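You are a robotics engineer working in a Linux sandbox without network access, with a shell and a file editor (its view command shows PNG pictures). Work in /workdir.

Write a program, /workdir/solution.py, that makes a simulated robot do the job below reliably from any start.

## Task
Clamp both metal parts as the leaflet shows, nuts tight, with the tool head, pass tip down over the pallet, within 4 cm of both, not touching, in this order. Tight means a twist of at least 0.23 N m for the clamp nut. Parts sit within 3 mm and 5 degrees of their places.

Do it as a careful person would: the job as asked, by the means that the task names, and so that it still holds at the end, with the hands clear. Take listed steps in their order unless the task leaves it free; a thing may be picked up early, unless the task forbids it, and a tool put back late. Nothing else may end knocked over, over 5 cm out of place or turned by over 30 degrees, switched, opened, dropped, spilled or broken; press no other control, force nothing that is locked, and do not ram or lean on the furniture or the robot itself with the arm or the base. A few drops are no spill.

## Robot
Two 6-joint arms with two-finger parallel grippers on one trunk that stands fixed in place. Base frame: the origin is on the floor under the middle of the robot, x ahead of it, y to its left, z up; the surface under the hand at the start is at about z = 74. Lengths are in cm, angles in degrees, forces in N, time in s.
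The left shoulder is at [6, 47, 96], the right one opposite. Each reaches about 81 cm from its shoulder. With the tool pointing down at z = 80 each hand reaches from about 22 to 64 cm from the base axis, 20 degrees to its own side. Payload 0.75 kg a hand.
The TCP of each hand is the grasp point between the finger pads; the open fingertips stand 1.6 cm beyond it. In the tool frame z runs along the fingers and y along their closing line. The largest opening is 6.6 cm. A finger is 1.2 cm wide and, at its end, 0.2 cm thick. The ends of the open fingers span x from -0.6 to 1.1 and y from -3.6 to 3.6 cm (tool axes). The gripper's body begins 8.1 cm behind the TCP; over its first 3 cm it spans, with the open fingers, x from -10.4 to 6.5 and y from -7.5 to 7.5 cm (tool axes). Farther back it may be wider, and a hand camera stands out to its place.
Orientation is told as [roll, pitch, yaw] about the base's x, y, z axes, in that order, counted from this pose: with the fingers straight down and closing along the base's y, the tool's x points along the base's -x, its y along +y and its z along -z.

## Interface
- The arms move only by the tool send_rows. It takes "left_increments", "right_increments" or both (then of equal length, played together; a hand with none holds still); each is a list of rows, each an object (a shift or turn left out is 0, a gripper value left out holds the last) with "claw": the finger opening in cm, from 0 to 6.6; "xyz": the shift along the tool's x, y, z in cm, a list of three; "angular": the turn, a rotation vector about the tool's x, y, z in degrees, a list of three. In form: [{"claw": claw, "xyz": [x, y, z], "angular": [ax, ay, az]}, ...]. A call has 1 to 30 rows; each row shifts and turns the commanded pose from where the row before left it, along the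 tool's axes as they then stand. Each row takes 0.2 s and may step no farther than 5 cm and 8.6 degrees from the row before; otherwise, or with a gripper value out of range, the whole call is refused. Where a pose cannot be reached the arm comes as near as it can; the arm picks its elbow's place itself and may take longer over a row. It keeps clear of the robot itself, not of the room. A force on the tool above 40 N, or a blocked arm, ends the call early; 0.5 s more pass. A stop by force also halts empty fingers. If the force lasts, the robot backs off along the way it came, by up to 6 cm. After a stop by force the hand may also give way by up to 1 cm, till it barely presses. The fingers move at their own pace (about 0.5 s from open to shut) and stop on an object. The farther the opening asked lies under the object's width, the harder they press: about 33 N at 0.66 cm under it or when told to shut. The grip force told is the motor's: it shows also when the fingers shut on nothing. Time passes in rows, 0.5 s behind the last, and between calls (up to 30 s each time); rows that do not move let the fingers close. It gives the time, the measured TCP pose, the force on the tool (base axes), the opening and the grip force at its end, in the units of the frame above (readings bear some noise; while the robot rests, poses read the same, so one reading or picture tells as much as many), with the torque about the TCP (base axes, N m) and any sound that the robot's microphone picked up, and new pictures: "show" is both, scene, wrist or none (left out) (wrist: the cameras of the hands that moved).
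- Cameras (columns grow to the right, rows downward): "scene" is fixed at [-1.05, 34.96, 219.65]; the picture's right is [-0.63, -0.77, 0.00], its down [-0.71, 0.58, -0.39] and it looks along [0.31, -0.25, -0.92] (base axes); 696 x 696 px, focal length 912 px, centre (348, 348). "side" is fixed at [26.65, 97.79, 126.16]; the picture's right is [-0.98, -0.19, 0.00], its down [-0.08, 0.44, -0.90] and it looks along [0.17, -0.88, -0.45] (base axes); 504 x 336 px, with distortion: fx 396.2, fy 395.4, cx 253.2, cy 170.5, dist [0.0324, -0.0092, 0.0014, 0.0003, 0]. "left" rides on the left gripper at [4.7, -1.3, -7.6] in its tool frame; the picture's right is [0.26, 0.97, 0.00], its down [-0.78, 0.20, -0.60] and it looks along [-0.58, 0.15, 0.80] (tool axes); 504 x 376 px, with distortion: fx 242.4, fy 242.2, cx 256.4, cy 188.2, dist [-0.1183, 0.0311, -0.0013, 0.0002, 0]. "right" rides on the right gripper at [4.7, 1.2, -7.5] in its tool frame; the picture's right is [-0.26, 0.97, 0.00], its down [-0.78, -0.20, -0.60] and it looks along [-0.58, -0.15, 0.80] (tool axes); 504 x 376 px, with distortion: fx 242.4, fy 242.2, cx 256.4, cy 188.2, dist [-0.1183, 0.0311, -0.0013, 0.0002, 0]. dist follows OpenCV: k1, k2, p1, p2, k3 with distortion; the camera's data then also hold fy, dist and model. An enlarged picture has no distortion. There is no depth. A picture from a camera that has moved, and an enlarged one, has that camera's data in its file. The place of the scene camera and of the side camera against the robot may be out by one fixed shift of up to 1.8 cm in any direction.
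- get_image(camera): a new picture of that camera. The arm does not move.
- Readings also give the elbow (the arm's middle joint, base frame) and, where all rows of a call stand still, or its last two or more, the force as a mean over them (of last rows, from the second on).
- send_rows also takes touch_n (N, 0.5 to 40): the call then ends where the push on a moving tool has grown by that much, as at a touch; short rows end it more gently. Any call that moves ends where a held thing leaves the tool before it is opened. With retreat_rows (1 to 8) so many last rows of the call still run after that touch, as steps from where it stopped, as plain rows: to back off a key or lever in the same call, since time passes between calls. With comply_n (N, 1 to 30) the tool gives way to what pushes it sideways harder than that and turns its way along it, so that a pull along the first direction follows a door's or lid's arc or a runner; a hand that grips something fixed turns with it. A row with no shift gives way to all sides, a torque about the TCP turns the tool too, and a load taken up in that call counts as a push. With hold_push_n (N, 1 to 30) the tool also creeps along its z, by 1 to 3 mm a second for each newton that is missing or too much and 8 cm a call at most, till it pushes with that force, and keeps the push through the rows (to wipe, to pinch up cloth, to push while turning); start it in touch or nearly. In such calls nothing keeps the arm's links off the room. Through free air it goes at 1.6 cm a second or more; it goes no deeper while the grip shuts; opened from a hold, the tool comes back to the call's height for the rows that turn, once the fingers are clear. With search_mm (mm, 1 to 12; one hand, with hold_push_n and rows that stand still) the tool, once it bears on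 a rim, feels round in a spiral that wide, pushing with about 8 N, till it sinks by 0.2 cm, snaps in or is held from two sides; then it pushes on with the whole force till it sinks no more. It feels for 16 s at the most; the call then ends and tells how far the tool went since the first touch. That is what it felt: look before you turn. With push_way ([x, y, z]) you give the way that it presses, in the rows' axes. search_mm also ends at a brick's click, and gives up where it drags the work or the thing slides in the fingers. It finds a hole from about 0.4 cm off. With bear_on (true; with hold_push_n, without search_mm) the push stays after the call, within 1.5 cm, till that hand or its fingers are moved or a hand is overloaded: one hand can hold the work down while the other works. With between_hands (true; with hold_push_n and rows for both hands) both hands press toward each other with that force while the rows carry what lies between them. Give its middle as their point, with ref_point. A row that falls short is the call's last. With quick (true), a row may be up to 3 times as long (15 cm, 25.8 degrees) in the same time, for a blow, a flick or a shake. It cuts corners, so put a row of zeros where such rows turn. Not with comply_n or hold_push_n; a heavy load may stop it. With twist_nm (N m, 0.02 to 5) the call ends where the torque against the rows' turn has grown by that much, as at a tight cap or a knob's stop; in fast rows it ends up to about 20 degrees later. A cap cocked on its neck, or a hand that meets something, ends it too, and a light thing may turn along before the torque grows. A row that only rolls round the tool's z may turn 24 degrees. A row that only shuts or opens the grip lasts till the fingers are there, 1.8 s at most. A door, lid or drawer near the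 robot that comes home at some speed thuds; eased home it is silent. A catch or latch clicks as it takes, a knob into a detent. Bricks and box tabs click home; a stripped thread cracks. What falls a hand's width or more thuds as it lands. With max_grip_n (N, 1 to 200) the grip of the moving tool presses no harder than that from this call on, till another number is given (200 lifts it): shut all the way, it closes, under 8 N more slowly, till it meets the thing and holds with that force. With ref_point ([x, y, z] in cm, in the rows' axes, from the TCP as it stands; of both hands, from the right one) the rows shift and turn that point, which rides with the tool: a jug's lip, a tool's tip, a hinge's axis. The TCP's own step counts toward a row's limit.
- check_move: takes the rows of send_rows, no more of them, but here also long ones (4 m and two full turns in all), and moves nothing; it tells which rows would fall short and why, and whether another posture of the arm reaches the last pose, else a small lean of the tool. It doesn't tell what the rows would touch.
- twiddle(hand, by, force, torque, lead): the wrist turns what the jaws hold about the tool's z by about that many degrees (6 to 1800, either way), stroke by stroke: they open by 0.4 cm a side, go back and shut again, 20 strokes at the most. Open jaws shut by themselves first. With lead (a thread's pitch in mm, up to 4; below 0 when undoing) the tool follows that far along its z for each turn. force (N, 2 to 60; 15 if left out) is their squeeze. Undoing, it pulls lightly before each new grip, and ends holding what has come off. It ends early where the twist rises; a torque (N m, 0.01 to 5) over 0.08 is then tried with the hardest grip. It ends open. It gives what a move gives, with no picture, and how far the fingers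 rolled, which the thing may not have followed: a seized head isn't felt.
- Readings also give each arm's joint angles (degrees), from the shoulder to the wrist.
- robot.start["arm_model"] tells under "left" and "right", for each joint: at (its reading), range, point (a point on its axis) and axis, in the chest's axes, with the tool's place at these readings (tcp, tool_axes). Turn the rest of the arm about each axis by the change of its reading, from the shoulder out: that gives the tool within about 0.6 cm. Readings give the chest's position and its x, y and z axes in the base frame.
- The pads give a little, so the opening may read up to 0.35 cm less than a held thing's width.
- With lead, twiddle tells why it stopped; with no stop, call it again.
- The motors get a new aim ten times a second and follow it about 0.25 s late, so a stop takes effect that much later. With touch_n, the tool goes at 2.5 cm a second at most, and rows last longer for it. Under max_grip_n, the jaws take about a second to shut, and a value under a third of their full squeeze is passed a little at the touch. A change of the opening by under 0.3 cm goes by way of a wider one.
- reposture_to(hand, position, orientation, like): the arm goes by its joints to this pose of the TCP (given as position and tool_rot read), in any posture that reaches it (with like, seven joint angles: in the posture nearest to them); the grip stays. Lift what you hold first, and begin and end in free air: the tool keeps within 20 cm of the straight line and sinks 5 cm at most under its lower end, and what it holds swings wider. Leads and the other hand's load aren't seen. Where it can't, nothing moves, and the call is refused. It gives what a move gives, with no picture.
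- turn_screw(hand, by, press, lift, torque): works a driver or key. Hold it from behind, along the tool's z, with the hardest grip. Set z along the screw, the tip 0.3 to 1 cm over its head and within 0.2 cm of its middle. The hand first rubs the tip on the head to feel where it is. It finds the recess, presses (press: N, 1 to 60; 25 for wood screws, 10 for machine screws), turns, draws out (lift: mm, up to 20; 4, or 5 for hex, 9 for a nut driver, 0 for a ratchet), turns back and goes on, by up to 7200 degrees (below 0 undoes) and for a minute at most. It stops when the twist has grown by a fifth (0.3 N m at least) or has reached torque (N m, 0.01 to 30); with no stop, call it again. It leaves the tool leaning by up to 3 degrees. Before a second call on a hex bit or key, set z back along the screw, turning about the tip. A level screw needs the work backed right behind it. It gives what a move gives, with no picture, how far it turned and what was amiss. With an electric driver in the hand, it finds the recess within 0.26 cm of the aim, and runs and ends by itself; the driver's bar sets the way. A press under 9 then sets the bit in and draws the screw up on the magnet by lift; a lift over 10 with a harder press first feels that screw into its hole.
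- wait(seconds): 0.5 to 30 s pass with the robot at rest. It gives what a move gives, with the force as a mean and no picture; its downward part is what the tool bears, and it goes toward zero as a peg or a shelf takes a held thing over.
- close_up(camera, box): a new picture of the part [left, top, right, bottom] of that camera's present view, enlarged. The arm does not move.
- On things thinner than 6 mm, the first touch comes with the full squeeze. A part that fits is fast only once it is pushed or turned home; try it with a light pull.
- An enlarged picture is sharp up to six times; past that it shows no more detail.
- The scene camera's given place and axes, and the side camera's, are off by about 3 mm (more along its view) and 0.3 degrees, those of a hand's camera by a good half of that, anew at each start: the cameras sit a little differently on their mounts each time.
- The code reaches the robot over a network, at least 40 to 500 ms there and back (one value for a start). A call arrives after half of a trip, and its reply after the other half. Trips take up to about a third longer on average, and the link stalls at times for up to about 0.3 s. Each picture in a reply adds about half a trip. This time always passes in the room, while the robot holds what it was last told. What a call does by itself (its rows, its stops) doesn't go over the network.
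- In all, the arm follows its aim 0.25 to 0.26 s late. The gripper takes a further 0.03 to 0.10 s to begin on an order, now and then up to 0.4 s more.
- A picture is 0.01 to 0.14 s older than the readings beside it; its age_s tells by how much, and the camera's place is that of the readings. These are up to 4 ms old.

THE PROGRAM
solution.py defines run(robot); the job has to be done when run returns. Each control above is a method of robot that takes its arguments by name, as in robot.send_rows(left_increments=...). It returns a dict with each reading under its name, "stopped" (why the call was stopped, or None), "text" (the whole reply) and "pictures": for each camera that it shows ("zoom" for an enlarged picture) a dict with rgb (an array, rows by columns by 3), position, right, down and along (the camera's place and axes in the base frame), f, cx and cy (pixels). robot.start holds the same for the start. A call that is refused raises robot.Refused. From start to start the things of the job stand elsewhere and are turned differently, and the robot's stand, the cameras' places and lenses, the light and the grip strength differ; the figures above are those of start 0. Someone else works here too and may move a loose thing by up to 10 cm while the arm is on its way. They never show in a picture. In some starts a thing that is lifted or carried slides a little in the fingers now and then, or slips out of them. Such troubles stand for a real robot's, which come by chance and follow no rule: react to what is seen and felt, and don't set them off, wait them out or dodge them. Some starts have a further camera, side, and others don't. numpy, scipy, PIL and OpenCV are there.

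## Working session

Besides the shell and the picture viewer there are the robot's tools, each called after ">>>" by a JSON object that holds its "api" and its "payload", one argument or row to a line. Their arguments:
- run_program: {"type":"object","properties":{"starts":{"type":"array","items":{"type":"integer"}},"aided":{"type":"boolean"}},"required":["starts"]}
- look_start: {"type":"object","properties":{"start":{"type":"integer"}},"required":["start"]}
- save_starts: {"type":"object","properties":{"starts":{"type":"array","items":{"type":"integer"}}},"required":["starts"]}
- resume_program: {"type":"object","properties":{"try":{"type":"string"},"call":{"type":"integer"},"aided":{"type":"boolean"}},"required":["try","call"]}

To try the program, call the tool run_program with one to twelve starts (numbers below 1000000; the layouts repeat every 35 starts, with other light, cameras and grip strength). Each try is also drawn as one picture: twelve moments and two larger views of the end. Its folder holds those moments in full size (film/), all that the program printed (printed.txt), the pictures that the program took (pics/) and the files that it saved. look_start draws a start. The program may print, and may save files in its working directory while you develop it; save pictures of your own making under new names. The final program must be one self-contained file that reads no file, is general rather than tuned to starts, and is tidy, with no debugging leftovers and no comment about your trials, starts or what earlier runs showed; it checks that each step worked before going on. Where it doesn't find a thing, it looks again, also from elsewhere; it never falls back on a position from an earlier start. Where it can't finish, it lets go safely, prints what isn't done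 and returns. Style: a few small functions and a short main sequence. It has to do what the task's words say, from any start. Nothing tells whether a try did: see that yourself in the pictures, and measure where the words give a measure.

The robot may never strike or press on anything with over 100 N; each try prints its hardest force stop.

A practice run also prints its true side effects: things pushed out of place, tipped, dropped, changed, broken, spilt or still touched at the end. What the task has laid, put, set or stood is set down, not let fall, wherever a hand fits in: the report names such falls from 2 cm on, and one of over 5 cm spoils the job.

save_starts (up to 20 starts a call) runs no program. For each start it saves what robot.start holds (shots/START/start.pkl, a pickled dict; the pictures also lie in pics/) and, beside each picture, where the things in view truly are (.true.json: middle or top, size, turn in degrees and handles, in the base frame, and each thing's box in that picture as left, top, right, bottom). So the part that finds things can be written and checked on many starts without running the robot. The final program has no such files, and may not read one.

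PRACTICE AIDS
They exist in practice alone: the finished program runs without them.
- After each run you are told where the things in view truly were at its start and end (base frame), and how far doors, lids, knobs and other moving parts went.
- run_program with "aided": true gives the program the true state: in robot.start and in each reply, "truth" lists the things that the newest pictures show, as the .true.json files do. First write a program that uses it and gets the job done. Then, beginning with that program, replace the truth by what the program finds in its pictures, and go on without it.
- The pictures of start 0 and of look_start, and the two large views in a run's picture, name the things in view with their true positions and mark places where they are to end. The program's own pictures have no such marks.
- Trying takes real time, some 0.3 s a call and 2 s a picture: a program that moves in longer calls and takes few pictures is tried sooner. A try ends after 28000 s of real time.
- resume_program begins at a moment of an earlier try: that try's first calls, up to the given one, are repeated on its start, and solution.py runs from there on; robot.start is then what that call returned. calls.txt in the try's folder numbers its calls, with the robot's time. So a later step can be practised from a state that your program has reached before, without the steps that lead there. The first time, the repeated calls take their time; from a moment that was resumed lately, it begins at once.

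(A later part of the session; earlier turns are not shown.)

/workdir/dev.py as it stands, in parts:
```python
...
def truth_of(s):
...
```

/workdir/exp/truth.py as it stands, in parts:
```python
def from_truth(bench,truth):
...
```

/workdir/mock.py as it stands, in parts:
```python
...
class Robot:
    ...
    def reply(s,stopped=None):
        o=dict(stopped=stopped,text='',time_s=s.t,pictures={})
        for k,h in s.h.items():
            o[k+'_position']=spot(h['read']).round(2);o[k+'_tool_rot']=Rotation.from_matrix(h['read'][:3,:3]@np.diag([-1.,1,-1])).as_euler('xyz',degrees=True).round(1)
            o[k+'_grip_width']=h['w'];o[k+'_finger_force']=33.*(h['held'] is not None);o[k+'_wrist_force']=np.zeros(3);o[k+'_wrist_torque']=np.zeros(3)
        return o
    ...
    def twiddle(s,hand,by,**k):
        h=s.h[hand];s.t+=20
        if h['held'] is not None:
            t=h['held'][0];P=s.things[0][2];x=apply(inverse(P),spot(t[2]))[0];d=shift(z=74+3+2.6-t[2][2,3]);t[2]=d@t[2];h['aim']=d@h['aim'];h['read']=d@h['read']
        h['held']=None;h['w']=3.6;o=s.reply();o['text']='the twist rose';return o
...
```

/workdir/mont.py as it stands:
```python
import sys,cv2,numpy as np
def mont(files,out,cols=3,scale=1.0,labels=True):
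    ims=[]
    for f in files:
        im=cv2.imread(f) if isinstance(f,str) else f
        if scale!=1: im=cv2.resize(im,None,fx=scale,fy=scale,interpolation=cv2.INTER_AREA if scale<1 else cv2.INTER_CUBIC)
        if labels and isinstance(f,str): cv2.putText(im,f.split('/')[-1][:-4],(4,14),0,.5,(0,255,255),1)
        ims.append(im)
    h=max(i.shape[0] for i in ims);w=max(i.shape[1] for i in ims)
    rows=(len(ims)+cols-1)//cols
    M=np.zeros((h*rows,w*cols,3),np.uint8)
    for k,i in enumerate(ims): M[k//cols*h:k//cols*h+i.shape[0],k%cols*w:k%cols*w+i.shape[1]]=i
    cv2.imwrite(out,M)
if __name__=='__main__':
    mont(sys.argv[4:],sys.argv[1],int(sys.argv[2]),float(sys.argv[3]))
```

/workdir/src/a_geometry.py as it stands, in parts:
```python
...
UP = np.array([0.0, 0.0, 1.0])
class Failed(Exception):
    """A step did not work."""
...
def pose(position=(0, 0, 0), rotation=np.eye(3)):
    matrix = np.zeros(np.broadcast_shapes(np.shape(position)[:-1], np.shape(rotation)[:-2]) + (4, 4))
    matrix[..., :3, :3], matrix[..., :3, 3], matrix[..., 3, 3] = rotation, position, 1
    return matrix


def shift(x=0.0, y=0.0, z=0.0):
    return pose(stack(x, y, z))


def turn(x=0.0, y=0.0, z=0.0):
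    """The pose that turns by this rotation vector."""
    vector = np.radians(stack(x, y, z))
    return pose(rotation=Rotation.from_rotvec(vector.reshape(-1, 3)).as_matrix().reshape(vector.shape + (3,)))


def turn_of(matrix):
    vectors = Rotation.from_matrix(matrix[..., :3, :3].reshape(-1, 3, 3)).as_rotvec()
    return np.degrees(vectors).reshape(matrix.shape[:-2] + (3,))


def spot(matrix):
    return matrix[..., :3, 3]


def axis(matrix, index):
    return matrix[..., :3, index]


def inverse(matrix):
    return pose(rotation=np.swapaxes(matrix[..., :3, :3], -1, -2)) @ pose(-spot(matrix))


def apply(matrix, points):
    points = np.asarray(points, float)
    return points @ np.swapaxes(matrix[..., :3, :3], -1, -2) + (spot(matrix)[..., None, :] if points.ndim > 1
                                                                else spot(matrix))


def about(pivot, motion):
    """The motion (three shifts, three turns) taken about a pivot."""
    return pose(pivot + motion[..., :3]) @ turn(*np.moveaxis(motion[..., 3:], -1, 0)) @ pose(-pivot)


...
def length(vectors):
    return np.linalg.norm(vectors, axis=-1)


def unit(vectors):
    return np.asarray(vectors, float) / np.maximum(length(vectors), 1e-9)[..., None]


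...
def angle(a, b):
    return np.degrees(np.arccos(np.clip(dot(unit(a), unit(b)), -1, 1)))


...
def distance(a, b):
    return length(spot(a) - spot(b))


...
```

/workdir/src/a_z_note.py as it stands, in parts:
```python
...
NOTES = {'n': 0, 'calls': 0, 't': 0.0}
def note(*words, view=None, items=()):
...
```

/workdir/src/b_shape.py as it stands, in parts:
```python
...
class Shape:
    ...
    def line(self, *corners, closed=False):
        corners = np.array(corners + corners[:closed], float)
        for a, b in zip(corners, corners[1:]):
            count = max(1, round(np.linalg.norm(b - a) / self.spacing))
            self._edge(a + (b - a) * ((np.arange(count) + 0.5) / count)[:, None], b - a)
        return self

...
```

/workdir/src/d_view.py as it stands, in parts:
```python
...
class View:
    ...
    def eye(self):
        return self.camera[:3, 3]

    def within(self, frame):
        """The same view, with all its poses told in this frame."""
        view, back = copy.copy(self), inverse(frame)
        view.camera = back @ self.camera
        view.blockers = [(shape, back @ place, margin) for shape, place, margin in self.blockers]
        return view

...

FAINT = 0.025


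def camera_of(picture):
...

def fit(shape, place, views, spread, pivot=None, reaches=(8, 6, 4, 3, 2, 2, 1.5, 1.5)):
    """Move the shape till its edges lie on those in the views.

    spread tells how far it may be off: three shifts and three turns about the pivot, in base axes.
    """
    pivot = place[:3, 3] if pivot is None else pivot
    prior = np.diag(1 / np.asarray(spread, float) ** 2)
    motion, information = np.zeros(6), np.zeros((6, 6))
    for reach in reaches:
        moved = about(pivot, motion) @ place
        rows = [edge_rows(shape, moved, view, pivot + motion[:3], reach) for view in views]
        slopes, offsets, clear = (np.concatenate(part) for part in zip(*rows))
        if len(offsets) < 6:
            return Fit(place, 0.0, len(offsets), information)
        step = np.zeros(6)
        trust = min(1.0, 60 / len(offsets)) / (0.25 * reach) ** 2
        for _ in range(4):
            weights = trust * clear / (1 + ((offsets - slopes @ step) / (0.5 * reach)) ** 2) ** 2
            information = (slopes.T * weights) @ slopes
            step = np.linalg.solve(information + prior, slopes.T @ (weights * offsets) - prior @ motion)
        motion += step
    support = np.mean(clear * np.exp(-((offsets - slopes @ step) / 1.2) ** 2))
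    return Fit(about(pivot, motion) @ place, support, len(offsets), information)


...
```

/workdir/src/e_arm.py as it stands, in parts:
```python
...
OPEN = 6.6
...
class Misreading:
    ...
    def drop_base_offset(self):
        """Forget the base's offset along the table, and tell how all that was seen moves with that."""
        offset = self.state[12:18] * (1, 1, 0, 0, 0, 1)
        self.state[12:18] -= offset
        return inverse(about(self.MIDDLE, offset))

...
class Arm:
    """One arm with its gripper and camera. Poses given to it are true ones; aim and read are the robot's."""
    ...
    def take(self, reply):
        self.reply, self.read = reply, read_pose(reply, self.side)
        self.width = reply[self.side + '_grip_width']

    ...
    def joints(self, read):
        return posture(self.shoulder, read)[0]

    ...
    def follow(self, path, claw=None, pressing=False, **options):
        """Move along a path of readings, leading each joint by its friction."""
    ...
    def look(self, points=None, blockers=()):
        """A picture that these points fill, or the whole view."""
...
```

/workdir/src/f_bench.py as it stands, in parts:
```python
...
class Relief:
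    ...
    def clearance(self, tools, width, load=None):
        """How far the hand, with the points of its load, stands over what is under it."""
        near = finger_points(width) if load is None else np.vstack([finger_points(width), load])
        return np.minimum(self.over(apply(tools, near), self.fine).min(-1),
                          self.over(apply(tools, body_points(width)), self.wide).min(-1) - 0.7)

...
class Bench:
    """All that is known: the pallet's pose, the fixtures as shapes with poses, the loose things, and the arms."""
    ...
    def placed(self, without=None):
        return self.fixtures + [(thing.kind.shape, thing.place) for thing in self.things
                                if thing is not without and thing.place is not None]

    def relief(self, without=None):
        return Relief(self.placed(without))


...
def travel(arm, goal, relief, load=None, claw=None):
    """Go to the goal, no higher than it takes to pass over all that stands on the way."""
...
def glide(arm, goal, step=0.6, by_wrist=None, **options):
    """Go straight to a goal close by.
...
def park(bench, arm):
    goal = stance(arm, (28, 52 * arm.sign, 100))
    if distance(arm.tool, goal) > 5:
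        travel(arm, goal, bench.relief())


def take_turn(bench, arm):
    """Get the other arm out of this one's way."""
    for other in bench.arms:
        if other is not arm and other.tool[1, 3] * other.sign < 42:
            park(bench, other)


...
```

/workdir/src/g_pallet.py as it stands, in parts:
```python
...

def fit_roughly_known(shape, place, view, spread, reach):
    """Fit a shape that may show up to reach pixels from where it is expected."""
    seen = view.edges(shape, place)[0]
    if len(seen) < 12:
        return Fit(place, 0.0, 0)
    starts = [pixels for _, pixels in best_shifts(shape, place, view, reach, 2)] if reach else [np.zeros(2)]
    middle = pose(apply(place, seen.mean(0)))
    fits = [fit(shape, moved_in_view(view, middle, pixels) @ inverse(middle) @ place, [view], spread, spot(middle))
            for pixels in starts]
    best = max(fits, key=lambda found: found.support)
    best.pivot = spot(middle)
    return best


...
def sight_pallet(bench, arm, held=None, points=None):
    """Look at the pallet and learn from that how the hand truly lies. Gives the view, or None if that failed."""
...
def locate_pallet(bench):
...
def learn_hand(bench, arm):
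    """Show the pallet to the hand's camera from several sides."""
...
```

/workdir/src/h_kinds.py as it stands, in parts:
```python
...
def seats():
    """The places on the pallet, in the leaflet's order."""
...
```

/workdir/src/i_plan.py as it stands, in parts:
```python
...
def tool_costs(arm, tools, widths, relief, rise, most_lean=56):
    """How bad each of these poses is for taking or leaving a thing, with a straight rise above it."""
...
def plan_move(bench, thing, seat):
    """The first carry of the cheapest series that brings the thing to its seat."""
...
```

```bash
cd /workdir; cat dev.py mock.py exp/truth.py exp/cal.py build.py; cat shots/5/pics/*scene*.true.json | head -c 3500
```

```text
import pickle,cv2,numpy as np
from mont import mont
from scipy.spatial.transform import Rotation as Rot
def proj(p,X):
    d=np.asarray(X)-p['position'];z=d@p['along']
    return np.stack([p['cx']-.5+p['f']*(d@p['right'])/z,p['cy']-.5+p['f']*(d@p['down'])/z],-1)
def rectify(p,o,ex,ey,xr,yr,res):
    xs=np.arange(xr[0],xr[1],res);ys=np.arange(yr[1],yr[0],-res)
    X=np.asarray(o)+xs[None,:,None]*ex+ys[:,None,None]*ey
    uv=proj(p,X).astype(np.float32)
    return cv2.remap(p['rgb'][:,:,::-1],uv[...,0],uv[...,1],cv2.INTER_LINEAR)
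def grid(im,xr,yr,res,step=1):
    im=im.copy()
    for x in np.arange(np.ceil(xr[0]),xr[1],step):
        u=int(round((x-xr[0])/res));cv2.line(im,(u,0),(u,10),(0,0,255),1);cv2.putText(im,f'{x:g}',(u-6,22),0,.35,(0,0,255),1)
    for y in np.arange(np.ceil(yr[0]),yr[1],step):
        v=int(round((yr[1]-y)/res));cv2.line(im,(0,v),(10,v),(0,0,255),1);cv2.putText(im,f'{y:g}',(12,v+4),0,.35,(0,0,255),1)
    return im
import glob as _g
def load(*names):
    import builtins,sys
    g=sys._getframe(1).f_globals
    for f in sorted(_g.glob('/workdir/src/[a-y]_*.py')):
        if not names or f.split('/')[-1][0] in names: exec(compile(open(f).read(),f,'exec'),g)
    if 'publish' in g: g['publish']()
def draw(v,items,k=1,col=(0,255,0),im=None,r=8):
    if im is None: im=cv2.resize(v.rgb[:,:,::-1],None,fx=k,fy=k,interpolation=cv2.INTER_CUBIC)
    for sh,pl in items:
        for p in v.edges(sh,pl)[1]: cv2.circle(im,tuple(int(round(c)) for c in ((p+.5)*k-.5)*16),r,col,-1,cv2.LINE_AA,4)
    return im

def loadview(path):
    import sys
    d=pickle.load(open(path,'rb'));V=sys.modules['sol'].View
    v=V(dict(rgb=cv2.imdecode(d['png'],1),f=d['f'],cx=d['centre'][0]+.5,cy=d['centre'][1]+.5),d['camera'],d['blockers'])
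    v.items=d['items'];v.words=d['words'];return v
def calls(run):
    out=[];f=open(run+'/calls.pkl','rb')
    while 1:
        try: out.append(pickle.load(f))
        except EOFError: return out
def truth_of(s):
    import json
    th={}
    for cam in ('scene','side','left','right'):
        try: t=json.load(open(f'/workdir/shots/{s%35}/pics/000_{cam}.true.json'))['things']
        except Exception as e: continue
        for o in t: th[(o['name'],tuple(o['centre']))]=o
    return list(th.values())
"""Offline stand-in for the robot: python3 mock.py START  (runs solution.py in /tmp/mockSTART)"""
import sys,os,runpy,pickle,cv2,numpy as np
sys.path.insert(0,'/workdir')
from dev import truth_of
G=runpy.run_path('/workdir/solution.py');G=G['pose'].__globals__
globals().update({k:v for k,v in G.items() if not k.startswith('__')})
SH={'pallet':(pallet_shape(),(225,215,220),3.8),'dowel pin':(pin_shape(),(200,195,190),1.3),'heel post':(post_shape(),(120,110,105),1.3),'clamp nut':(nut_shape(),(30,28,28),1.3),'hub blank':(hub_shape(),(210,210,215),1.9),'tread insert':(insert_shape(),(205,195,200),1.9),'long strap':(strap_shape(4.1),(75,70,100),.6),'short strap':(strap_shape(2.9),(80,60,55),.6),'tool head':(tool_shape(),(130,125,125),7.25)}
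def faces(sh):
    if not hasattr(sh,'faces'):
        sh.faces=[]
        for c,pl in zip(sh.corners,sh.solids):
            sh.faces.append([(p,c[abs(c@p[:3]+p[3])<3e-3]) for p in pl])
    return sh.faces
class Robot:
    class Refused(Exception): pass
    def __init__(s,n):
        rng=np.random.default_rng(n);s.rng=rng
        st=pickle.load(open(f'/workdir/shots/{n%35}/start.pkl','rb'));s.t=0;s.things=[];s.truth=truth_of(n)
        for o in s.truth:
            if o['name'] in SH:
                sh,col,h=SH[o['name']];tilt=o['tilt'] if o['tilt']>45 else 0
                P=pose(o['centre'])@turn(z=o['yaw'])@turn(y=tilt)@shift(x=.6*(o['name']=='long strap'),z=-h)
                s.things.append([o['name'],sh,P,col])
            elif 'board' in o['name']:
                sh=board_shape(o['name'][0]=='c') if 'board_shape' in G else Shape().box((-10,10),(-15,15),(0,.8))
                s.things.append([o['name'],sh,pose((*o['centre'][:2],74))@turn(z=o['yaw']),(55,85,125)])
        y=s.things[0][2][1,3]
        s.things.append(['leaflet',Shape().solid([(a,b,c) for a,c in((0,0),(14.8,26.5),(19.3,0)) for b in(-21,21)]),pose((max(64,s.things[0][2][0,3]+20),y,74)),(235,230,215)])
        s.h={}
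        for side,sg in(('left',1),('right',-1)):
            m=Misreading(np.array([6,47*sg,96.]));m.state[:12]=rng.normal(size=12)*m.SPREAD[:12]*.8
            s.h[side]=dict(read=read_pose(st,side),aim=read_pose(st,side),w=6.6,m=m,mount=pose(rng.normal(size=3)*.1)@MOUNTS[side],held=None,S=m.shoulder)
        s.start=s.reply();s.start['pictures']={k:dict(st['pictures'][k],**s.cam(k)) for k in s.h}
        if os.environ.get('AIDED'): s.start['truth']=s.truth
    def cam(s,k):
        c=s.h[k]['read']@MOUNTS[k];return dict(position=spot(c),right=c[:3,0],down=c[:3,1],along=c[:3,2])
    def tool(s,k): return s.h[k]['m'].true(s.h[k]['read'])
    def reply(s,stopped=None):
        o=dict(stopped=stopped,text='',time_s=s.t,pictures={})
        for k,h in s.h.items():
            o[k+'_position']=spot(h['read']).round(2);o[k+'_tool_rot']=Rotation.from_matrix(h['read'][:3,:3]@np.diag([-1.,1,-1])).as_euler('xyz',degrees=True).round(1)
            o[k+'_grip_width']=h['w'];o[k+'_finger_force']=33.*(h['held'] is not None);o[k+'_wrist_force']=np.zeros(3);o[k+'_wrist_torque']=np.zeros(3)
        return o
    def wait(s,seconds): s.t+=seconds;return s.reply()
    def grip(s,k,w):
        h=s.h[k];T=s.tool(k)
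        if h['held'] is not None:
            if w>h['w']+.2: h['held']=None;h['w']=w
            return
        if w<h['w']:
            ys=np.arange(-h['w']/2,h['w']/2,.02)
            for t in s.things[1:]:
                ins=np.any([t[1].gap(apply(inverse(t[2])@T,stack(.3,ys,z)))<0 for z in(1.5,1.2,.9)],0)
                if ins.any() and np.ptp(ys[ins])>w:
                    t[2]=T@shift(y=-ys[ins].mean())@inverse(T)@t[2];h['held']=(t,inverse(T)@t[2]);h['w']=np.ptp(ys[ins])-.2;return
        h['w']=w
    def send_rows(s,left_increments=None,right_increments=None,**kw):
        for k,rows in(('left',left_increments),('right',right_increments)):
            if not rows: continue
            h=s.h[k]
            if len(rows)>30: raise s.Refused('rows')
            for r in rows:
                d=pose(r.get('xyz',(0,0,0)))@turn(*r.get('angular',(0,0,0)))
                if length(spot(d))>5 or length(turn_of(d))>(24 if abs(np.array(r.get('angular',(0,0,0)))[:2]).max()<1e-9 else 8.6): raise s.Refused('step')
                h['aim']=h['aim']@d
                qa,q=posture(h['S'],h['aim'])[0],posture(h['S'],h['read'])[0]
                a=Arm.lag(type('A',(),dict(shoulder=h['S'])),qa,np.array([[1],[-1]]))
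                h['read']=tool_at(h['S'],np.clip(q,qa-a[0],qa-a[1]))
                if h['held'] is not None: h['held'][0][2]=s.tool(k)@h['held'][1]
                if 'claw' in r: s.grip(k,r['claw'])
                s.t+=.2
                pts=apply(s.tool(k),np.vstack([finger_points(h['w']),body_points(h['w'])]))
                for t in s.things:
                    if (h['held'] is None or t is not h['held'][0]) and length(pts-spot(t[2])).min()<32 and t[1].gap(apply(inverse(t[2]),pts)).min()<-.25: print('HIT',t[0],round(s.t,1))
                if pts[:,2].min()<73.9: print('HIT table',round(s.t,1))
        s.t+=.6;return s.reply()
    def close_up(s,camera,box):
        h=s.h[camera];lens=s.start['pictures'][camera];b=np.array(box,float)
        c=(b.reshape(2,2)-(lens['cx'],lens['cy']))/lens['f'];c*=1-lens['dist'][0]*np.minimum(dot(c,c),1)[:,None]
        f=504/(c[1,0]-c[0,0]);cx,cy=-c[0]*f
        pic=dict(rgb=np.zeros((376,504,3),np.uint8),f=f,cx=cx,cy=cy,**s.cam(camera));v=View(pic,s.tool(camera)@h['mount'])
        im=np.empty((376,504,3),np.uint8);im[:]=(160,115,70)
        def poly(p,col):
            if ((p-v.eye)@v.camera[:3,2]).min()>.3: cv2.fillConvexPoly(im,cv2.convexHull(np.clip(v.project(p)*16,-3e5,3e5).round().astype(np.int32)),[int(x) for x in col],cv2.LINE_8,4)
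        items=[]
        for n,sh,P,col in s.things+[['hand',hand_shape(h['w']),s.tool(camera),(20,20,20)]]:
            for c,fs in zip(sh.corners,faces(sh)):
                w=apply(P,c);flat=np.ptp(c,axis=0).max()>12.9
                items.append(((not flat,w[:,2].min().round(1)-.01*length(w.mean(0)-v.eye) if n!='hand' else 999),n,P,fs,col))
        a=np.linspace(0,6.283,20)
        for _,n,P,fs,col in sorted(items,key=lambda i:i[0]):
            e=apply(inverse(P),v.eye)
            for p,c in fs:
                if p[:3]@e+p[3]>0 and len(c)>2: poly(apply(P,c),np.array(col)*(.45+.55*max(0,(P[:3,:3]@p[:3])[2])))
            if n=='pallet':
                for x in PIN_HOLES+POST_HOLES: r=.65 if x in PIN_HOLES else .55;poly(apply(P,stack(x+r*np.cos(a),r*np.sin(a),3)),(70,65,65))
        pic['rgb']=np.clip(cv2.GaussianBlur(im,(0,0),.7)+s.rng.normal(size=im.shape)*2,0,255).astype(np.uint8);s.t+=.3
        return dict(pictures=dict(zoom=pic),stopped=None,text='')
    def twiddle(s,hand,by,**k):
        h=s.h[hand];s.t+=20
        if h['held'] is not None:
            t=h['held'][0];P=s.things[0][2];x=apply(inverse(P),spot(t[2]))[0];d=shift(z=74+3+2.6-t[2][2,3]);t[2]=d@t[2];h['aim']=d@h['aim'];h['read']=d@h['read']
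        h['held']=None;h['w']=3.6;o=s.reply();o['text']='the twist rose';return o
if __name__=='__main__':
    n=int(sys.argv[1]);os.makedirs(f'/tmp/mock{n}',exist_ok=True);os.chdir(f'/tmp/mock{n}');os.system('rm -rf dbg')
    r=Robot(n);G['run'](r);P=r.things[0][2]
    print('time',round(r.t),[(t[0][:7],*spot(inverse(P)@t[2]).round(1).tolist()) for t in r.things[1:] if 'board' not in t[0] and t[0]!='leaflet'])
def from_truth(bench,truth):
    kinds={k.name:k for k in STOCK}
    names=[o['name'] for o in truth]
    pal=[o for o in truth if o['name']=='pallet'][0];P=pose((*pal['centre'][:2],74))@turn(z=pal['yaw'])
    if bench.pallet is None: bench.pallet=P;bench.fixtures.append((PALLET,P))
    D=bench.pallet@inverse(P)
    for o in truth:
        if o['name'] in kinds:
            k=kinds[o['name']];tilt=o['tilt'] if o['tilt']>45 else 0
            bench.things.append(Thing(k,D@pose(o['centre'])@turn(z=o['yaw'])@turn(y=tilt)@pose(-k.middle)))
        elif 'board' in o['name']: bench.fixtures.append((board_shape(o['name'][0]=='c'),D@pose((*o['centre'][:2],74))@turn(z=o['yaw'])))
    foot=max([pal['centre'][0]+19]+[o['centre'][0]+2 for o in truth if o['name'] in kinds and abs(o['centre'][1]-pal['centre'][1])<21])
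    bench.fixtures.append((leaflet_shape(),shift(foot,pal['centre'][1],74)))
@guarded
def run(robot):
    NOTES['keep']=True
    bench=Bench([Arm(robot,'left'),Arm(robot,'right')])
    truth=robot.start['truth']
    first=locate_pallet(bench)
    learn_hand(bench,first)
    bench.pallet[:]=first.misreading.drop_base_offset()@bench.pallet
    t=[o for o in truth if o['name']=='pallet'][0]
    note('pallet found',spot(bench.pallet),heading(axis(bench.pallet,0)),t['centre'],t['yaw'])
    other=[a for a in bench.arms if a is not first][0]
    learn_hand(bench,other)
    log=[]
    for arm in (other,first):
        note(arm.side,arm.misreading.state,spot(arm.mount)-spot(MOUNTS[arm.side]))
        take_turn(bench,arm)
        goal=stance(arm,apply(bench.pallet,(0,0,12))+(0,10*arm.sign,0),10)
        travel(arm,goal,bench.relief())
        def err(g): return np.r_[spot(arm.tool)-spot(g),arm.joints(arm.read)-arm.joints(arm.misreading.reading(g))]
        note('arrive',err(goal))
        for w in (1,3):
            arm.take(robot.wait(seconds=w));note('wait',w,err(goal))
        for i in range(3):
            arm.follow([arm.misreading.reading(goal)]);note('settle',err(goal))
        for d in ((0,0,-.6),(0,0,-1.5),(.3,0,0),(0,.15,0),(0,0,3)):
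            goal=shift(*d)@goal
            arm.follow(line(arm.read,arm.misreading.reading(goal),.6));note('move',d,err(goal))
        goal=shift(0,0,-2)@goal
        arm.follow(line(arm.read,arm.misreading.reading(goal),.6),relax=False);note('norelax',err(goal))
        for w in (1,3):
            arm.take(robot.wait(seconds=w));note('wait',w,err(goal))
        for x,y in [(31,4),(43,4),(55,4),(67,8),(67,30),(55,28),(43,28),(31,28),(31,52),(43,52),(55,52),(67,52)]:
            g=viewpoint(arm,(x,y*arm.sign,TABLE),32,Relief(bench.placed()+[(Shape().solid([(a,b,c) for a,c in((56,74),(71,100),(90,100),(90,74)) for b in(-32,32)]),np.eye(4))] if x<50 else []),twist=None)
            if g is None: note('no view',x,y);continue
            if x>60: g=viewpoint(arm,(x,y*arm.sign,TABLE),32,bench.relief(),lean=15)
            travel(arm,g,bench.relief())
            v=arm.look(apply(arm.tool@arm.mount,[(-20,-24,30),(20,-24,30),(0,4,30)]))
            note('survey',arm.side,x,y,spot(g),arm.joints(arm.read),err(g),view=v)
import sys,glob
parts=[open(f).read() for f in sorted(glob.glob('/workdir/src/[a-y]_*.py'))]
for f in sys.argv[1:]: parts.append('\n\n'+open(f).read())
open('/workdir/solution.py','w').write(''.join(parts))
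compile(''.join(parts),'solution.py','exec')
print(sum(p.count('\n') for p in parts),'lines')
{"time_s": 0.0, "things": [{"name": "pallet", "centre": [43.5, 5.0, 77.8], "size": [38.4, 13.0, 7.6], "yaw": -90.0, "tilt": 0, "foot_top_z": [74.0, 81.6], "box": [259, 296, 416, 470]}, {"name": "dowel pin", "centre": [42.8, 48.4, 75.3], "size": [1.2, 1.2, 2.6], "yaw": -80.0, "tilt": 0, "foot_top_z": [74.0, 76.6], "box": [226, 591, 239, 614]}, {"name": "dowel pin", "centre": [54.3, 22.7, 75.3], "size": [1.2, 1.2, 2.6], "yaw": -138.0, "tilt": 0, "foot_top_z": [74.0, 76.6], "box": [230, 423, 240, 442]}, {"name": "tread insert", "centre": [41.6, 32.3, 76.7], "size": [12.6, 5.4, 3.8], "yaw": 113.0, "tilt": 0, "foot_top_z": [74.8, 78.6], "box": [273, 459, 321, 544]}, {"name": "hub blank", "centre": [59.8, 50.1, 76.4], "size": [8.4, 8.4, 3.8], "yaw": -102.0, "tilt": 7, "foot_top_z": [73.9, 78.8], "box": [49, 541, 128, 613]}, {"name": "heel post", "centre": [32.8, 41.3, 76.1], "size": [2.2, 2.2, 2.6], "yaw": 90.0, "tilt": 0, "foot_top_z": [74.8, 77.4], "box": [331, 554, 350, 579]}, {"name": "heel post", "centre": [49.7, 25.5, 75.1], "size": [2.2, 2.2, 2.6], "yaw": -1.0, "tilt": 90, "foot_top_z": [73.8, 76.4], "box": [250, 441, 269, 462]}, {"name": "long strap", "centre": [54.3, -11.9, 74.6], "size": [7.0, 2.4, 1.2], "yaw": -99.0, "tilt": 0, "foot_top_z": [74.0, 75.2], "box": [302, 303, 332, 327]}, {"name": "long strap", "centre": [47.7, -21.5, 75.8], "size": [7.0, 2.4, 1.2], "yaw": 160.0, "tilt": 8, "foot_top_z": [74.8, 76.8], "box": [354, 278, 387, 298]}, {"name": "short strap", "centre": [30.7, -22.4, 75.7], "size": [5.8, 2.4, 1.2], "yaw": 148.0, "tilt": 8, "foot_top_z": [74.7, 76.7], "box": [443, 290, 476, 311]}, {"name": "clamp nut", "centre": [35.1, -31.4, 76.1], "size": [2.8, 2.8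, 2.6], "yaw": 77.0, "tilt": 0, "foot_top_z": [74.8, 77.4], "box": [438, 262, 453, 279]}, {"name": "clamp nut", "centre": [59.7, -17.9, 75.3], "size": [2.8, 2.8, 2.6], "yaw": -158.0, "tilt": 0, "foot_top_z": [74.0, 76.6], "box": [293, 280, 308, 298]}, {"name": "clamp nut", "centre": [34.3, -11.8, 75.3], "size": [2.8, 2.8, 2.6], "yaw": 176.0, "tilt": 180, "foot_top_z": [74.0, 76.6], "box": [419, 319, 436, 339]}, {"name": "tool head", "centre": [31.0, -31.0, 77.1], "size": [4.6, 4.6, 14.5], "yaw": 11.0, "tilt": 90, "foot_top_z": [74.2, 80.0], "box": [455, 253, 480, 294]}, {"name": "clamp board", "centre": [43.5, -27.5, 77.3], "size": [20.0, 30.0, 6.6], "yaw": -90.0, "tilt": 0, "foot_top_z": [74.0, 80.6], "box": [306, 251, 484, 322]}, {"name": "workpiece board", "centre": [43.5, 37.5, 75.0], "size": [20.0, 30.0, 2.0], "yaw": -90.0, "tilt": 0, "foot_top_z": [74.0, 76.0], "box": [122, 452, 406, 636]}]}
```

```bash
cd /workdir; python3 - <<'E'
import json
from dev import *
for s in range(20):
    for o in truth_of(s):
        if o['name']=='tool head' or (o['tilt']>45): print(s,o['name'],o['centre'],o['yaw'],o['tilt'],o['foot_top_z'],o['box'],{k:v for k,v in o.items() if k not in('name','centre','yaw','tilt','foot_top_z','box','size')} or '')
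E
ls runs; cat runs/007_start0/log.txt | head -30
```

```text
0 tool head [68.9, -34.4, 76.1] -148.0 79 [71.8, 80.4] [204, 212, 256, 255] 
1 tool head [39.5, -24.9, 77.1] -118.0 90 [74.8, 79.4] [182, 73, 215, 162] 
2 tool head [36.6, -42.5, 76.1] 131.0 79 [72.2, 79.9] [-3, 126, 99, 171] 
3 tool head [58.9, -27.4, 76.3] -146.0 90 [73.1, 79.5] [280, 159, 348, 207] 
4 tool head [55.7, 3.9, 76.1] 171.0 79 [71.6, 80.5] [328, 162, 354, 176] 
001_start0
003_start0
004_start10
004_start14
004_start16
004_start17
004_start5
004_start9
005_start0
005_start13
005_start2
007_start0
007_start14
007_start17
007_start2
007_start5
007_start9
008_start0
008_start14
[6 8s] pallet left 0.90 643 [-0.35 -0.17 -0.35] [ 1.93  2.35 -0.04] #1
[8 12s] pallet left 0.83 673 [-0.17 -0.28  0.13] [ 0.05  0.17 -0.01] #2
[10 17s] pallet left 0.89 283 [-0.06  0.01 -0.28] [ 0.16 -0.09  0.00] #3
[12 21s] pallet left 0.90 596 [ 0.21 -0.02 -0.36] [-0.10 -0.16  0.05] #4
[14 24s] pallet left 0.86 313 [-0.14 -0.06  0.19] [ 0.04  0.22 -0.08] #5
[14 24s] pallet found [44.06  5.40 74.00] -90.08 [43.5, 5.0, 77.8] -90.00
[18 33s] pallet right 0.83 634 [-1.85  0.24  0.08] [ 1.90  2.80 -0.58] #6
[20 37s] pallet right 0.81 683 [0.08 0.24 0.19] [0.03 0.47 0.04] #7
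[22 43s] pallet right 0.82 324 [ 0.07 -0.08 -0.07] [-0.21 -0.05 -0.18] #8
[24 47s] pallet right 0.84 543 [ 0.50 -0.40  0.05] [-0.05 -0.36 -0.15] #9
[26 49s] pallet right 0.81 340 [-0.33  0.26  0.03] [0.06 0.42 0.03] #10
[26 49s] right [ 0.99 -0.16 -0.16 -3.29 -0.04  0.08  0.00  0.03 -0.11 -0.34 -0.06  0.00
  0.32  0.54 -0.08  0.03  0.10  0.01 -0.01  0.14  0.03  0.08  0.11  0.00
  0.04 -0.04 -0.03 -0.05 -0.16  0.03] [-0.16 -0.30  0.16]
[27 51s] arrive [ 0.02 -0.06 -0.12 -0.01  0.03  0.18 -0.16 -0.20 -0.27]
[28 52s] wait 1 [-0.02 -0.06 -0.10 -0.01  0.03  0.14 -0.05 -0.05 -0.31]
[29 56s] wait 3 [-0.01 -0.04 -0.04 -0.01  0.03  0.01 -0.06  0.07 -0.30]
[30 57s] settle [-0.05 -0.06 -0.00 -0.03  0.04 -0.09  0.08  0.34  0.12]
[31 58s] settle [ 0.00  0.01  0.04  0.04 -0.01 -0.07 -0.10  0.07 -0.04]
[32 60s] settle [-0.04 -0.06 -0.12 -0.00 -0.01  0.25 -0.03 -0.16  0.17]
[33 61s] move (0, 0, -0.6) [-0.02  0.02  0.17  0.00 -0.10 -0.15  0.08  0.26 -0.39]
[34 63s] move (0, 0, -1.5) [ 0.05  0.06  0.19 -0.03 -0.29  0.21  0.11 -0.36  0.30]
[35 64s] move (0.3, 0, 0) [ 0.01 -0.07  0.03  0.03  0.03 -0.15 -0.26  0.33  0.01]
[36 66s] move (0, 0.15, 0) [ 0.09  0.19  0.28  0.02 -0.05 -0.41  0.17  0.06 -0.11]
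[37 68s] move (0, 0, 3) [ 0.02 -0.14 -0.17 -0.14 -0.24  0.80  0.09 -0.76 -0.15]
[38 70s] norelax [-0.19 -0.05 -0.40  0.21  0.36  0.06 -0.33  0.17  0.30]
[39 72s] wait 1 [-0.20 -0.05 -0.43  0.22  0.37  0.11 -0.33  0.12  0.30]
[40 75s] wait 3 [-0.23 -0.01 -0.48  0.27  0.49 -0.04 -0.34  0.24  0.36]
[42 78s] survey right 31 4 [31.77 -2.17 97.84] [ 58.76  43.74  38.51   3.79 108.31 -14.93] [ 0.03  0.08  0.07 -0.01  0.60 -1.22  0.08  0.79  0.16] #11
[44 80s] survey right 43 4 [41.37 -5.51 97.82] [ 48.04  41.28  43.02   3.81  96.01 -15.46] [ 0.15  0.10 -0.27 -0.07  0.44 -0.26  0.06 -0.26 -0.24] #12Traceback (most recent call last):
  File "<stdin>", line 5, in <module>
KeyError: 'box'
```

```bash
cd /workdir; cat > src/j_handle.py <<'E'


# ---------------------------------------------------------------- taking and leaving things

PINCH = np.array([0.3, 0.0, 1.2])


def frame_of(kind, place, margin):
    """Points that frame a thing in a picture."""
    return apply(place, kind.middle) + (max(kind.radius, 2.5) + margin) * np.vstack([np.eye(3), -np.eye(3)])


def look_past(bench, arm, points, thing):
    """A picture of these points that knows what else than the thing stands in it."""
    return arm.look(points, [(shape, place, -0.2) for shape, place in bench.placed(thing)])


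def sight_thing(bench, arm, thing, off, tilt):
    """Look at a loose thing and correct its pose. Tells whether it is there, within this distance."""
    view = look_past(bench, arm, frame_of(thing.kind, thing.place, off), thing)
    found = fit_roughly_known(thing.kind.shape, thing.place, view, [off, off, 0.3, tilt, tilt, 8],
                              off * view.f / length(thing.middle - view.eye), WIDE_REACHES)
    note('thing', thing.kind.name, found.support, found.count, spot(found.place) - spot(thing.place), turn_of(found.place @ inverse(thing.place)), view=view, items=[(thing.kind.shape, found.place)])
    if found.support > 0.4:
        thing.place = found.place
    return found.support > 0.4


def sight_held(arm, thing):
    """Look at the thing in the hand and correct its pose there. Tells whether it was made out."""
    shape = thing.kind.shape
    view = arm.look(frame_of(thing.kind, arm.tool @ thing.grip, 0.5)).within(arm.tool)
    starts = [about(PINCH, np.array([0, 0, 0, 0, tilt, 0])) @ thing.grip for tilt in (0, -7, 7)]
    found = max((fit(shape, start, [view], [0.3, 0.08, 0.25, 1, 6, 1], PINCH, WIDE_REACHES) for start in starts),
                key=lambda found: found.support)
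    note('held', thing.kind.name, found.support, found.count, apply(found.place @ inverse(thing.grip), PINCH) - PINCH, turn_of(found.place @ inverse(thing.grip)), view=view, items=[(shape, found.place)])
    if found.support > 0.4:
        thing.grip = found.place
    return found.support > 0.4


def squared(kind, grip):
    """The pose in the hand after the closing fingers have turned the thing square and centred it."""
    if kind.round:
        now = axis(grip, 2)
        wanted = unit(now * (1, 0, 1))
    else:
        now = axis(grip, 1)
        wanted = np.array([0, np.sign(now[1]), 0])
    grip = about(PINCH, np.r_[0, 0, 0, np.degrees(np.cross(now, wanted))]) @ grip
    return shift(y=-grip[1, 3]) @ grip


def opening_for(relief, tool, width):
    """The opening with the most room round a thing that keeps the fingers off its neighbours."""
    openings = np.minimum(width + np.array([1.8, 1.4, 1.0, 0.6]), OPEN)
    return next((opening for opening in openings if relief.clearance(tool, opening) >= 0), openings[-1])


def holds(arm, width):
    return width - 0.55 < arm.width < width + 0.35


def load_of(thing):
    return apply(thing.grip, thing.kind.points)


def rise(arm, height, claw=None):
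    arm.follow(line(arm.read, shift(z=height) @ arm.read, 1.0), claw)


def pick(bench, thing, move):
    """Take the thing up and learn how it lies in the hand. Tells whether that worked."""
    arm, grasp = move.arm, inverse(thing.place) @ move.tool
    opening = opening_for(bench.relief(thing), move.tool, move.width)
    take_turn(bench, arm)
    travel(arm, shift(z=5.5) @ move.tool, bench.relief(), claw=OPEN)
    if not sight_thing(bench, arm, thing, 1.6, 4):
        return False
    glide(arm, shift(z=2.5) @ thing.place @ grasp, claw=opening)
    if not sight_thing(bench, arm, thing, 0.5, 2):
        return False
    glide(arm, thing.place @ grasp, by_wrist=apply(thing.place @ grasp, PINCH))
    note('at grasp', spot(inverse(thing.place @ grasp) @ arm.tool), turn_of(inverse(thing.place @ grasp) @ arm.tool))
    thing.grip = squared(thing.kind, inverse(arm.tool) @ thing.place)
    arm.grip(0)
    note('gripped', arm.width, move.width, arm.reply[arm.side + '_finger_force'])
    if not holds(arm, move.width):
        rise(arm, 4, opening)
        return False
    thing.place = None
    rise(arm, 3.5)
    sight_held(arm, thing)
    return holds(arm, move.width)


def tool_for(bench, arm, thing, place, rise):
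    """The best pose of the tool that brings the held thing to this pose, or to one that looks the same."""
    tools = place @ thing.kind.symmetries @ inverse(thing.grip)
    costs = tool_costs(arm, tools, np.full(len(tools), arm.width), bench.relief(), rise)
    costs += np.abs(arm.joints(tools)[:, 5]) / 600
    if not np.isfinite(costs.min()):
        return None
    return tools[costs.argmin()]


def let_go(bench, arm, thing, height):
    """Ease the pressure, open the fingers and draw them off upwards."""
    thing.place, thing.grip = arm.tool @ thing.grip, None
    opening = opening_for(bench.relief(thing), arm.tool, arm.width + 0.2)
    arm.slack = np.zeros(6)
    arm.follow([arm.read], pressing=True)
    arm.grip(opening)
    rise(arm, height)


def put_down(bench, arm, thing, place):
    tool = tool_for(bench, arm, thing, place, 4)
    place = tool @ thing.grip
    travel(arm, shift(z=3) @ tool, bench.relief(), load_of(thing))
    sight_held(arm, thing)
    glide(arm, shift(z=-0.4) @ place @ inverse(thing.grip), pressing=True)
    note('down', spot(arm.tool @ thing.grip) - spot(place), arm.reply[arm.side + '_wrist_force'])
    let_go(bench, arm, thing, 4)
    thing.place = place
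    return sight_thing(bench, arm, thing, 0.8, 2)


def line_up(bench, arm, thing, place, gap):
    """Bring the held thing over a pose on the pallet by sight, to this height above it."""
    glide(arm, shift(z=gap) @ place @ inverse(thing.grip))
    sight_held(arm, thing)
    sight_pallet(bench, arm, thing, spot(place) + 7 * np.vstack([np.eye(3), -np.eye(3)]))
    note('lined', spot(arm.tool @ thing.grip) - spot(place), turn_of(arm.tool @ thing.grip @ inverse(place)))


def fit_in(bench, arm, thing, seat):
    """Set the held thing into its seat."""
    tool = tool_for(bench, arm, thing, bench.pallet @ seat.place, seat.entry + 3)
    place = tool @ thing.grip
    travel(arm, shift(z=seat.entry + 3) @ tool, bench.relief(), load_of(thing))
    sight_pallet(bench, arm, thing)
    line_up(bench, arm, thing, place, seat.entry + 1.6)
    line_up(bench, arm, thing, place, seat.entry + 0.7)
    entry = shift(z=seat.entry) @ place
    glide(arm, shift(z=0.15) @ entry @ inverse(thing.grip), 0.3, by_wrist=spot(entry))
    note('entry', spot(arm.tool @ thing.grip) - spot(entry), turn_of(arm.tool @ thing.grip @ inverse(place)), arm.reply[arm.side + '_wrist_force'])
    depth = 0.5 + (0 if seat.kind is NUT else seat.entry)
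    arm.follow(line(arm.read, shift(z=-depth - 0.15) @ arm.read, 0.3), pressing=True)
    note('pressed', spot(arm.tool @ thing.grip) - spot(place), turn_of(arm.tool @ thing.grip @ inverse(place)), arm.reply[arm.side + '_wrist_force'], arm.reply['stopped'])
    sight_held(arm, thing)
    sight_pallet(bench, arm, thing, spot(place) + 7 * np.vstack([np.eye(3), -np.eye(3)]))
    note('seen', spot(arm.tool @ thing.grip) - spot(place), turn_of(arm.tool @ thing.grip @ inverse(place)))
    if seat.kind is NUT:
        for _ in range(6):
            arm.take(arm.robot.twiddle(hand=arm.side, by=1800, lead=1.25, torque=0.35))
            note('twiddled', spot(arm.tool @ thing.grip) - spot(place), turn_of(arm.tool @ inverse(tool)), arm.width, arm.reply['stopped'], arm.reply['text'][:400])
            arm.aim = arm.read
            if 'twist' in arm.reply['text']:
                break
    let_go(bench, arm, thing, 4)
    thing.place, thing.fitted = place, True
    sight_thing(bench, arm, thing, 0.5, 2)
    thing.place = place
    return True


def fill(bench, seat):
    """Bring a thing of the right kind to the seat, by way of stopovers where one hand can't do it."""
    for _ in range(5):
        plans = [(plan_move(bench, thing, seat), thing) for thing in bench.things
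                 if thing.kind is seat.kind and not thing.fitted]
        move, thing = min(plans, key=lambda plan: plan[0].cost)
        note('PLAN', thing.kind.name, thing.middle, move.cost, move.arm.side, angle(axis(move.tool, 2), -UP), None if move.stopover is None else spot(move.stopover))
        if not np.isfinite(move.cost):
            break
        if not pick(bench, thing, move):
            continue
        if move.stopover is not None:
            put_down(bench, move.arm, thing, move.stopover)
        elif fit_in(bench, move.arm, thing, seat):
            return
    raise Failed(f'a {seat.kind.name} is not in its place')
E
python3 - <<'E'
import re
p='/workdir/src/g_pallet.py';s=open(p).read()
s=s.replace("def fit_roughly_known(shape, place, view, spread, reach):","def fit_roughly_known(shape, place, view, spread, reach, reaches=REACHES):")
s=s.replace("""[view], spread, spot(middle))
            for pixels in starts]""","""[view], spread, spot(middle), reaches)
            for pixels in starts]""")
open(p,'w').write(s)
p='/workdir/src/d_view.py';s=open(p).read()
s=s.replace("FAINT = 0.025\n","FAINT = 0.025\nREACHES, WIDE_REACHES = (8, 6, 4, 3, 2, 2, 1.5, 1.5), (16, 12, 9, 7, 5, 4, 3, 2.5, 2, 2)\n")
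s=s.replace("reaches=(8, 6, 4, 3, 2, 2, 1.5, 1.5)):","reaches=REACHES):")
open(p,'w').write(s)
p='/workdir/exp/truth.py';s=open(p).read()
s=s.replace("turn(z=o['yaw'])@turn(y=tilt)","turn(z=o['yaw']+90*(45<tilt<135))@turn(y=tilt)")
open(p,'w').write(s)
p='/workdir/mock.py';s=open(p).read()
s=s.replace("turn(z=o['yaw'])@turn(y=tilt)","turn(z=o['yaw']+90*(45<tilt<135))@turn(y=tilt)")
open(p,'w').write(s)
E
cat > exp/first.py <<'E'
@guarded
def run(robot):
    NOTES['keep']=True
    bench=Bench([Arm(robot,'left'),Arm(robot,'right')])
    first=locate_pallet(bench)
    learn_hand(bench,first)
    bench.pallet[:]=first.misreading.drop_base_offset()@bench.pallet
    learn_hand(bench,[a for a in bench.arms if a is not first][0])
    from_truth(bench,robot.start['truth'])
    for seat in seats():
        try: fill(bench,seat)
        except Failed as e: note('FAILED',e)
    for arm in bench.arms: park(bench,arm)
E
python3 build.py exp/truth.py exp/first.py; time AIDED=1 python3 mock.py 0; grep -v "^\[[0-9]* [0-9]*s\] pallet" /tmp/mock0/log.txt | head -70
```

```text
1422 lines
time 527 [('dowel p', -2.8, -0.0, 1.2), ('dowel p', -8.8, -0.0, 1.2), ('tread i', -6.5, -0.2, 2.9), ('hub bla', -30.2, 8.0, 0.8), ('heel po', -16.7, 0.0, 1.4), ('heel po', 16.7, -0.0, 1.4), ('long st', -13.7, -0.4, 4.4), ('long st', 13.7, 0.0, 3.9), ('short s', 2.1, -0.0, 3.9), ('clamp n', 2.1, -0.1, 5.6), ('clamp n', 13.7, 0.0, 5.6), ('clamp n', -13.7, -0.0, 5.6), ('tool he', 33.4, 21.6, 0.7)]
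[26 45s] PLAN dowel pin [28.31  4.27 75.30] 0.01 left 0.00 None
[29 55s] thing dowel pin 0.85 108 [ 0.14 -0.08 -0.03] [-0.19  0.35 -0.00] #11
[31 57s] thing dowel pin 0.83 107 [ 0.02 -0.01 -0.05] [ 0.02  0.08 -0.00] #12
[32 59s] at grasp [ 0.01 -0.02 -0.01] [-0.07 -0.10 -0.01]
[33 60s] gripped 0.96 1.20 33.00
[35 62s] held dowel pin 0.80 58 [-0.03  0.01  0.05] [-0.00  0.26  0.00] #13
[39 66s] held dowel pin 0.76 57 [-0.00  0.00  0.01] [ 0.04 -0.07 -0.00] #15
[40 66s] lined [-0.02  0.01  3.03] [-0.18 -0.27 -0.07]
[42 68s] held dowel pin 0.78 57 [ 0.00 -0.00 -0.01] [ 0.02  0.00 -0.00] #17
[43 68s] lined [-0.01  0.00  2.11] [-0.08 -0.04  0.02]
[44 70s] entry [-0.00 -0.00  0.15] [-0.14 -0.01  0.00] [0.00 0.00 0.00]
[45 72s] pressed [-0.01 -0.01 -0.51] [-0.14  0.01  0.01] [0.00 0.00 0.00] None
[46 72s] held dowel pin 0.82 57 [ 0.00  0.00 -0.00] [-0.05 -0.08  0.00] #19
[47 72s] seen [-0.00  0.00 -0.50] [-0.13 -0.21 -0.04]
[51 76s] thing dowel pin 0.78 63 [ 0.10  0.02 -0.61] [ 0.50 -1.49 -0.04] #21
[51 76s] PLAN dowel pin [41.93 32.22 76.10] 0.02 left 0.00 None
[54 80s] thing dowel pin 0.87 108 [-0.07 -0.01  0.00] [-0.09 -0.07  0.00] #22
[56 83s] thing dowel pin 0.86 108 [ 0.01 -0.01 -0.10] [-0.05  0.19 -0.01] #23
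[57 85s] at grasp [ 0.01 -0.00 -0.01] [-0.08 -0.20 -0.06]
[58 86s] gripped 0.96 1.20 33.00
[60 87s] held dowel pin 0.81 58 [-0.02 -0.00  0.04] [-0.08  0.16 -0.00] #24
[64 93s] held dowel pin 0.77 58 [-0.03  0.01  0.07] [0.07 0.22 0.00] #26
[65 93s] lined [ 0.02 -0.01  2.93] [0.19 0.18 0.05]
[67 95s] held dowel pin 0.75 58 [-0.00  0.00  0.00] [ 0.05  0.03 -0.00] #28
[68 95s] lined [0.00 0.01 2.10] [0.01 0.08 0.03]
[69 97s] entry [0.00 0.00 0.15] [ 0.00  0.09 -0.03] [0.00 0.00 0.00]
[70 99s] pressed [-0.00  0.00 -0.51] [-0.01  0.10 -0.02] [0.00 0.00 0.00] None
[71 99s] held dowel pin 0.80 58 [-0.00 -0.00  0.00] [-0.08 -0.06 -0.00] #30
[72 99s] seen [-0.00  0.00 -0.51] [-0.02 -0.01 -0.03]
[76 103s] thing dowel pin 0.74 65 [ 0.07  0.10 -0.52] [ 1.46 -1.72 -0.01] #32
[76 103s] PLAN tread insert [43.08 45.41 76.70] 0.21 left 0.00 None
[78 108s] thing tread insert 0.82 117 [-0.02 -0.01 -0.16] [0.04 0.40 0.03] #33
[80 111s] thing tread insert 0.81 114 [ 0.02  0.06 -0.05] [-0.38  0.21  0.06] #34
[81 113s] at grasp [ 0.01  0.00 -0.01] [ 0.17 -0.57 -0.10]
[82 114s] gripped 5.18 5.40 33.00
[84 116s] held tread insert 0.79 80 [-0.50 -0.02 -0.03] [-0.15 -0.40  0.08] #35
[88 124s] held tread insert 0.65 89 [-0.00  0.16  0.36] [-0.63  0.25 -0.09] #37
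[89 124s] lined [0.18 0.00 2.44] [ 0.21 -0.63  0.10]
[91 126s] held tread insert 0.69 84 [-0.00 -0.00  0.01] [-0.38 -0.01 -0.00] #39
[92 126s] lined [0.01 0.00 1.89] [-0.04 -0.35 -0.01]
[93 127s] entry [0.01 0.01 0.15] [ 0.01 -0.34  0.02] [0.00 0.00 0.00]
[94 130s] pressed [-0.00  0.02 -0.50] [-0.01 -0.33  0.02] [0.00 0.00 0.00] None
[95 130s] held tread insert 0.68 90 [-0.01  0.00 -0.03] [ 0.57 -0.41  0.04] #41
[96 130s] seen [-0.00  0.09 -0.41] [-0.47  0.09  0.01]
[100 134s] thing tread insert 0.53 127 [-0.20 -0.13 -0.66] [-5.43  2.16 -1.64] #43
[100 134s] PLAN hub blank [51.46 34.91 76.70] 0.50 left 15.00 None
[103 139s] thing hub blank 0.35 246 [ 0.04 -0.08 -0.28] [-0.01  0.64  0.02] #44
[103 139s] PLAN hub blank [51.46 34.91 76.70] 0.50 left 15.00 None
[105 140s] thing hub blank 0.35 249 [ 0.03 -0.08 -0.27] [-0.11  0.78  0.02] #45
[105 140s] PLAN hub blank [51.46 34.91 76.70] 0.50 left 15.00 None
[107 141s] thing hub blank 0.36 244 [ 0.04 -0.08 -0.29] [-0.58  0.92  0.03] #46
[107 141s] PLAN hub blank [51.46 34.91 76.70] 0.50 left 15.00 None
[109 143s] thing hub blank 0.36 247 [ 0.04 -0.08 -0.28] [-0.03  0.70  0.02] #47
[109 143s] PLAN hub blank [51.46 34.91 76.70] 0.50 left 15.00 None
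[111 144s] thing hub blank 0.36 247 [ 0.03 -0.08 -0.27] [-0.13  0.77  0.02] #48
[111 144s] FAILED a hub blank is not in its place
[111 144s] PLAN heel post [55.31 21.57 75.30] 0.21 left 0.00 None
[113 146s] thing heel post 0.58 129 [ 0.07 -0.03 -0.21] [-0.17  0.18 -0.00] #49
[115 148s] thing heel post 0.55 129 [ 0.02  0.00 -0.06] [ 0.29 -0.06 -0.02] #50
[116 150s] at grasp [ 0.00 -0.00 -0.00] [ 0.34 -0.09 -0.03]
[117 152s] gripped 1.96 2.20 33.00
[119 153s] held heel post 0.52 87 [-0.00  0.01 -0.02] [-0.18  0.13 -0.01] #51
[123 159s] held heel post 0.50 86 [-0.00  0.00  0.01] [-0.12 -0.08 -0.01] #53
[124 159s] lined [ 0.00 -0.01  2.87] [-0.01  0.22 -0.07]
[126 161s] held heel post 0.50 86 [-0.00 -0.00  0.01] [-0.10  0.12  0.00] #55
[127 161s] lined [0.04 0.01 1.91] [-0.23  0.14  0.01]
[128 163s] entry [ 0.00 -0.01  0.15] [-0.27  0.19  0.01] [0.00 0.00 0.00]
[129 165s] pressed [-0.02 -0.02 -0.51] [-0.22  0.22  0.03] [0.00 0.00 0.00] None
[130 165s] held heel post 0.53 85 [-0.00  0.00  0.01] [ 0.10 -0.08 -0.00] #57
[131 165s] seen [ 0.01 -0.06 -0.52] [-0.37  0.07  0.00]
real	0m25.798s
user	0m24.709s
sys	0m0.998s
```

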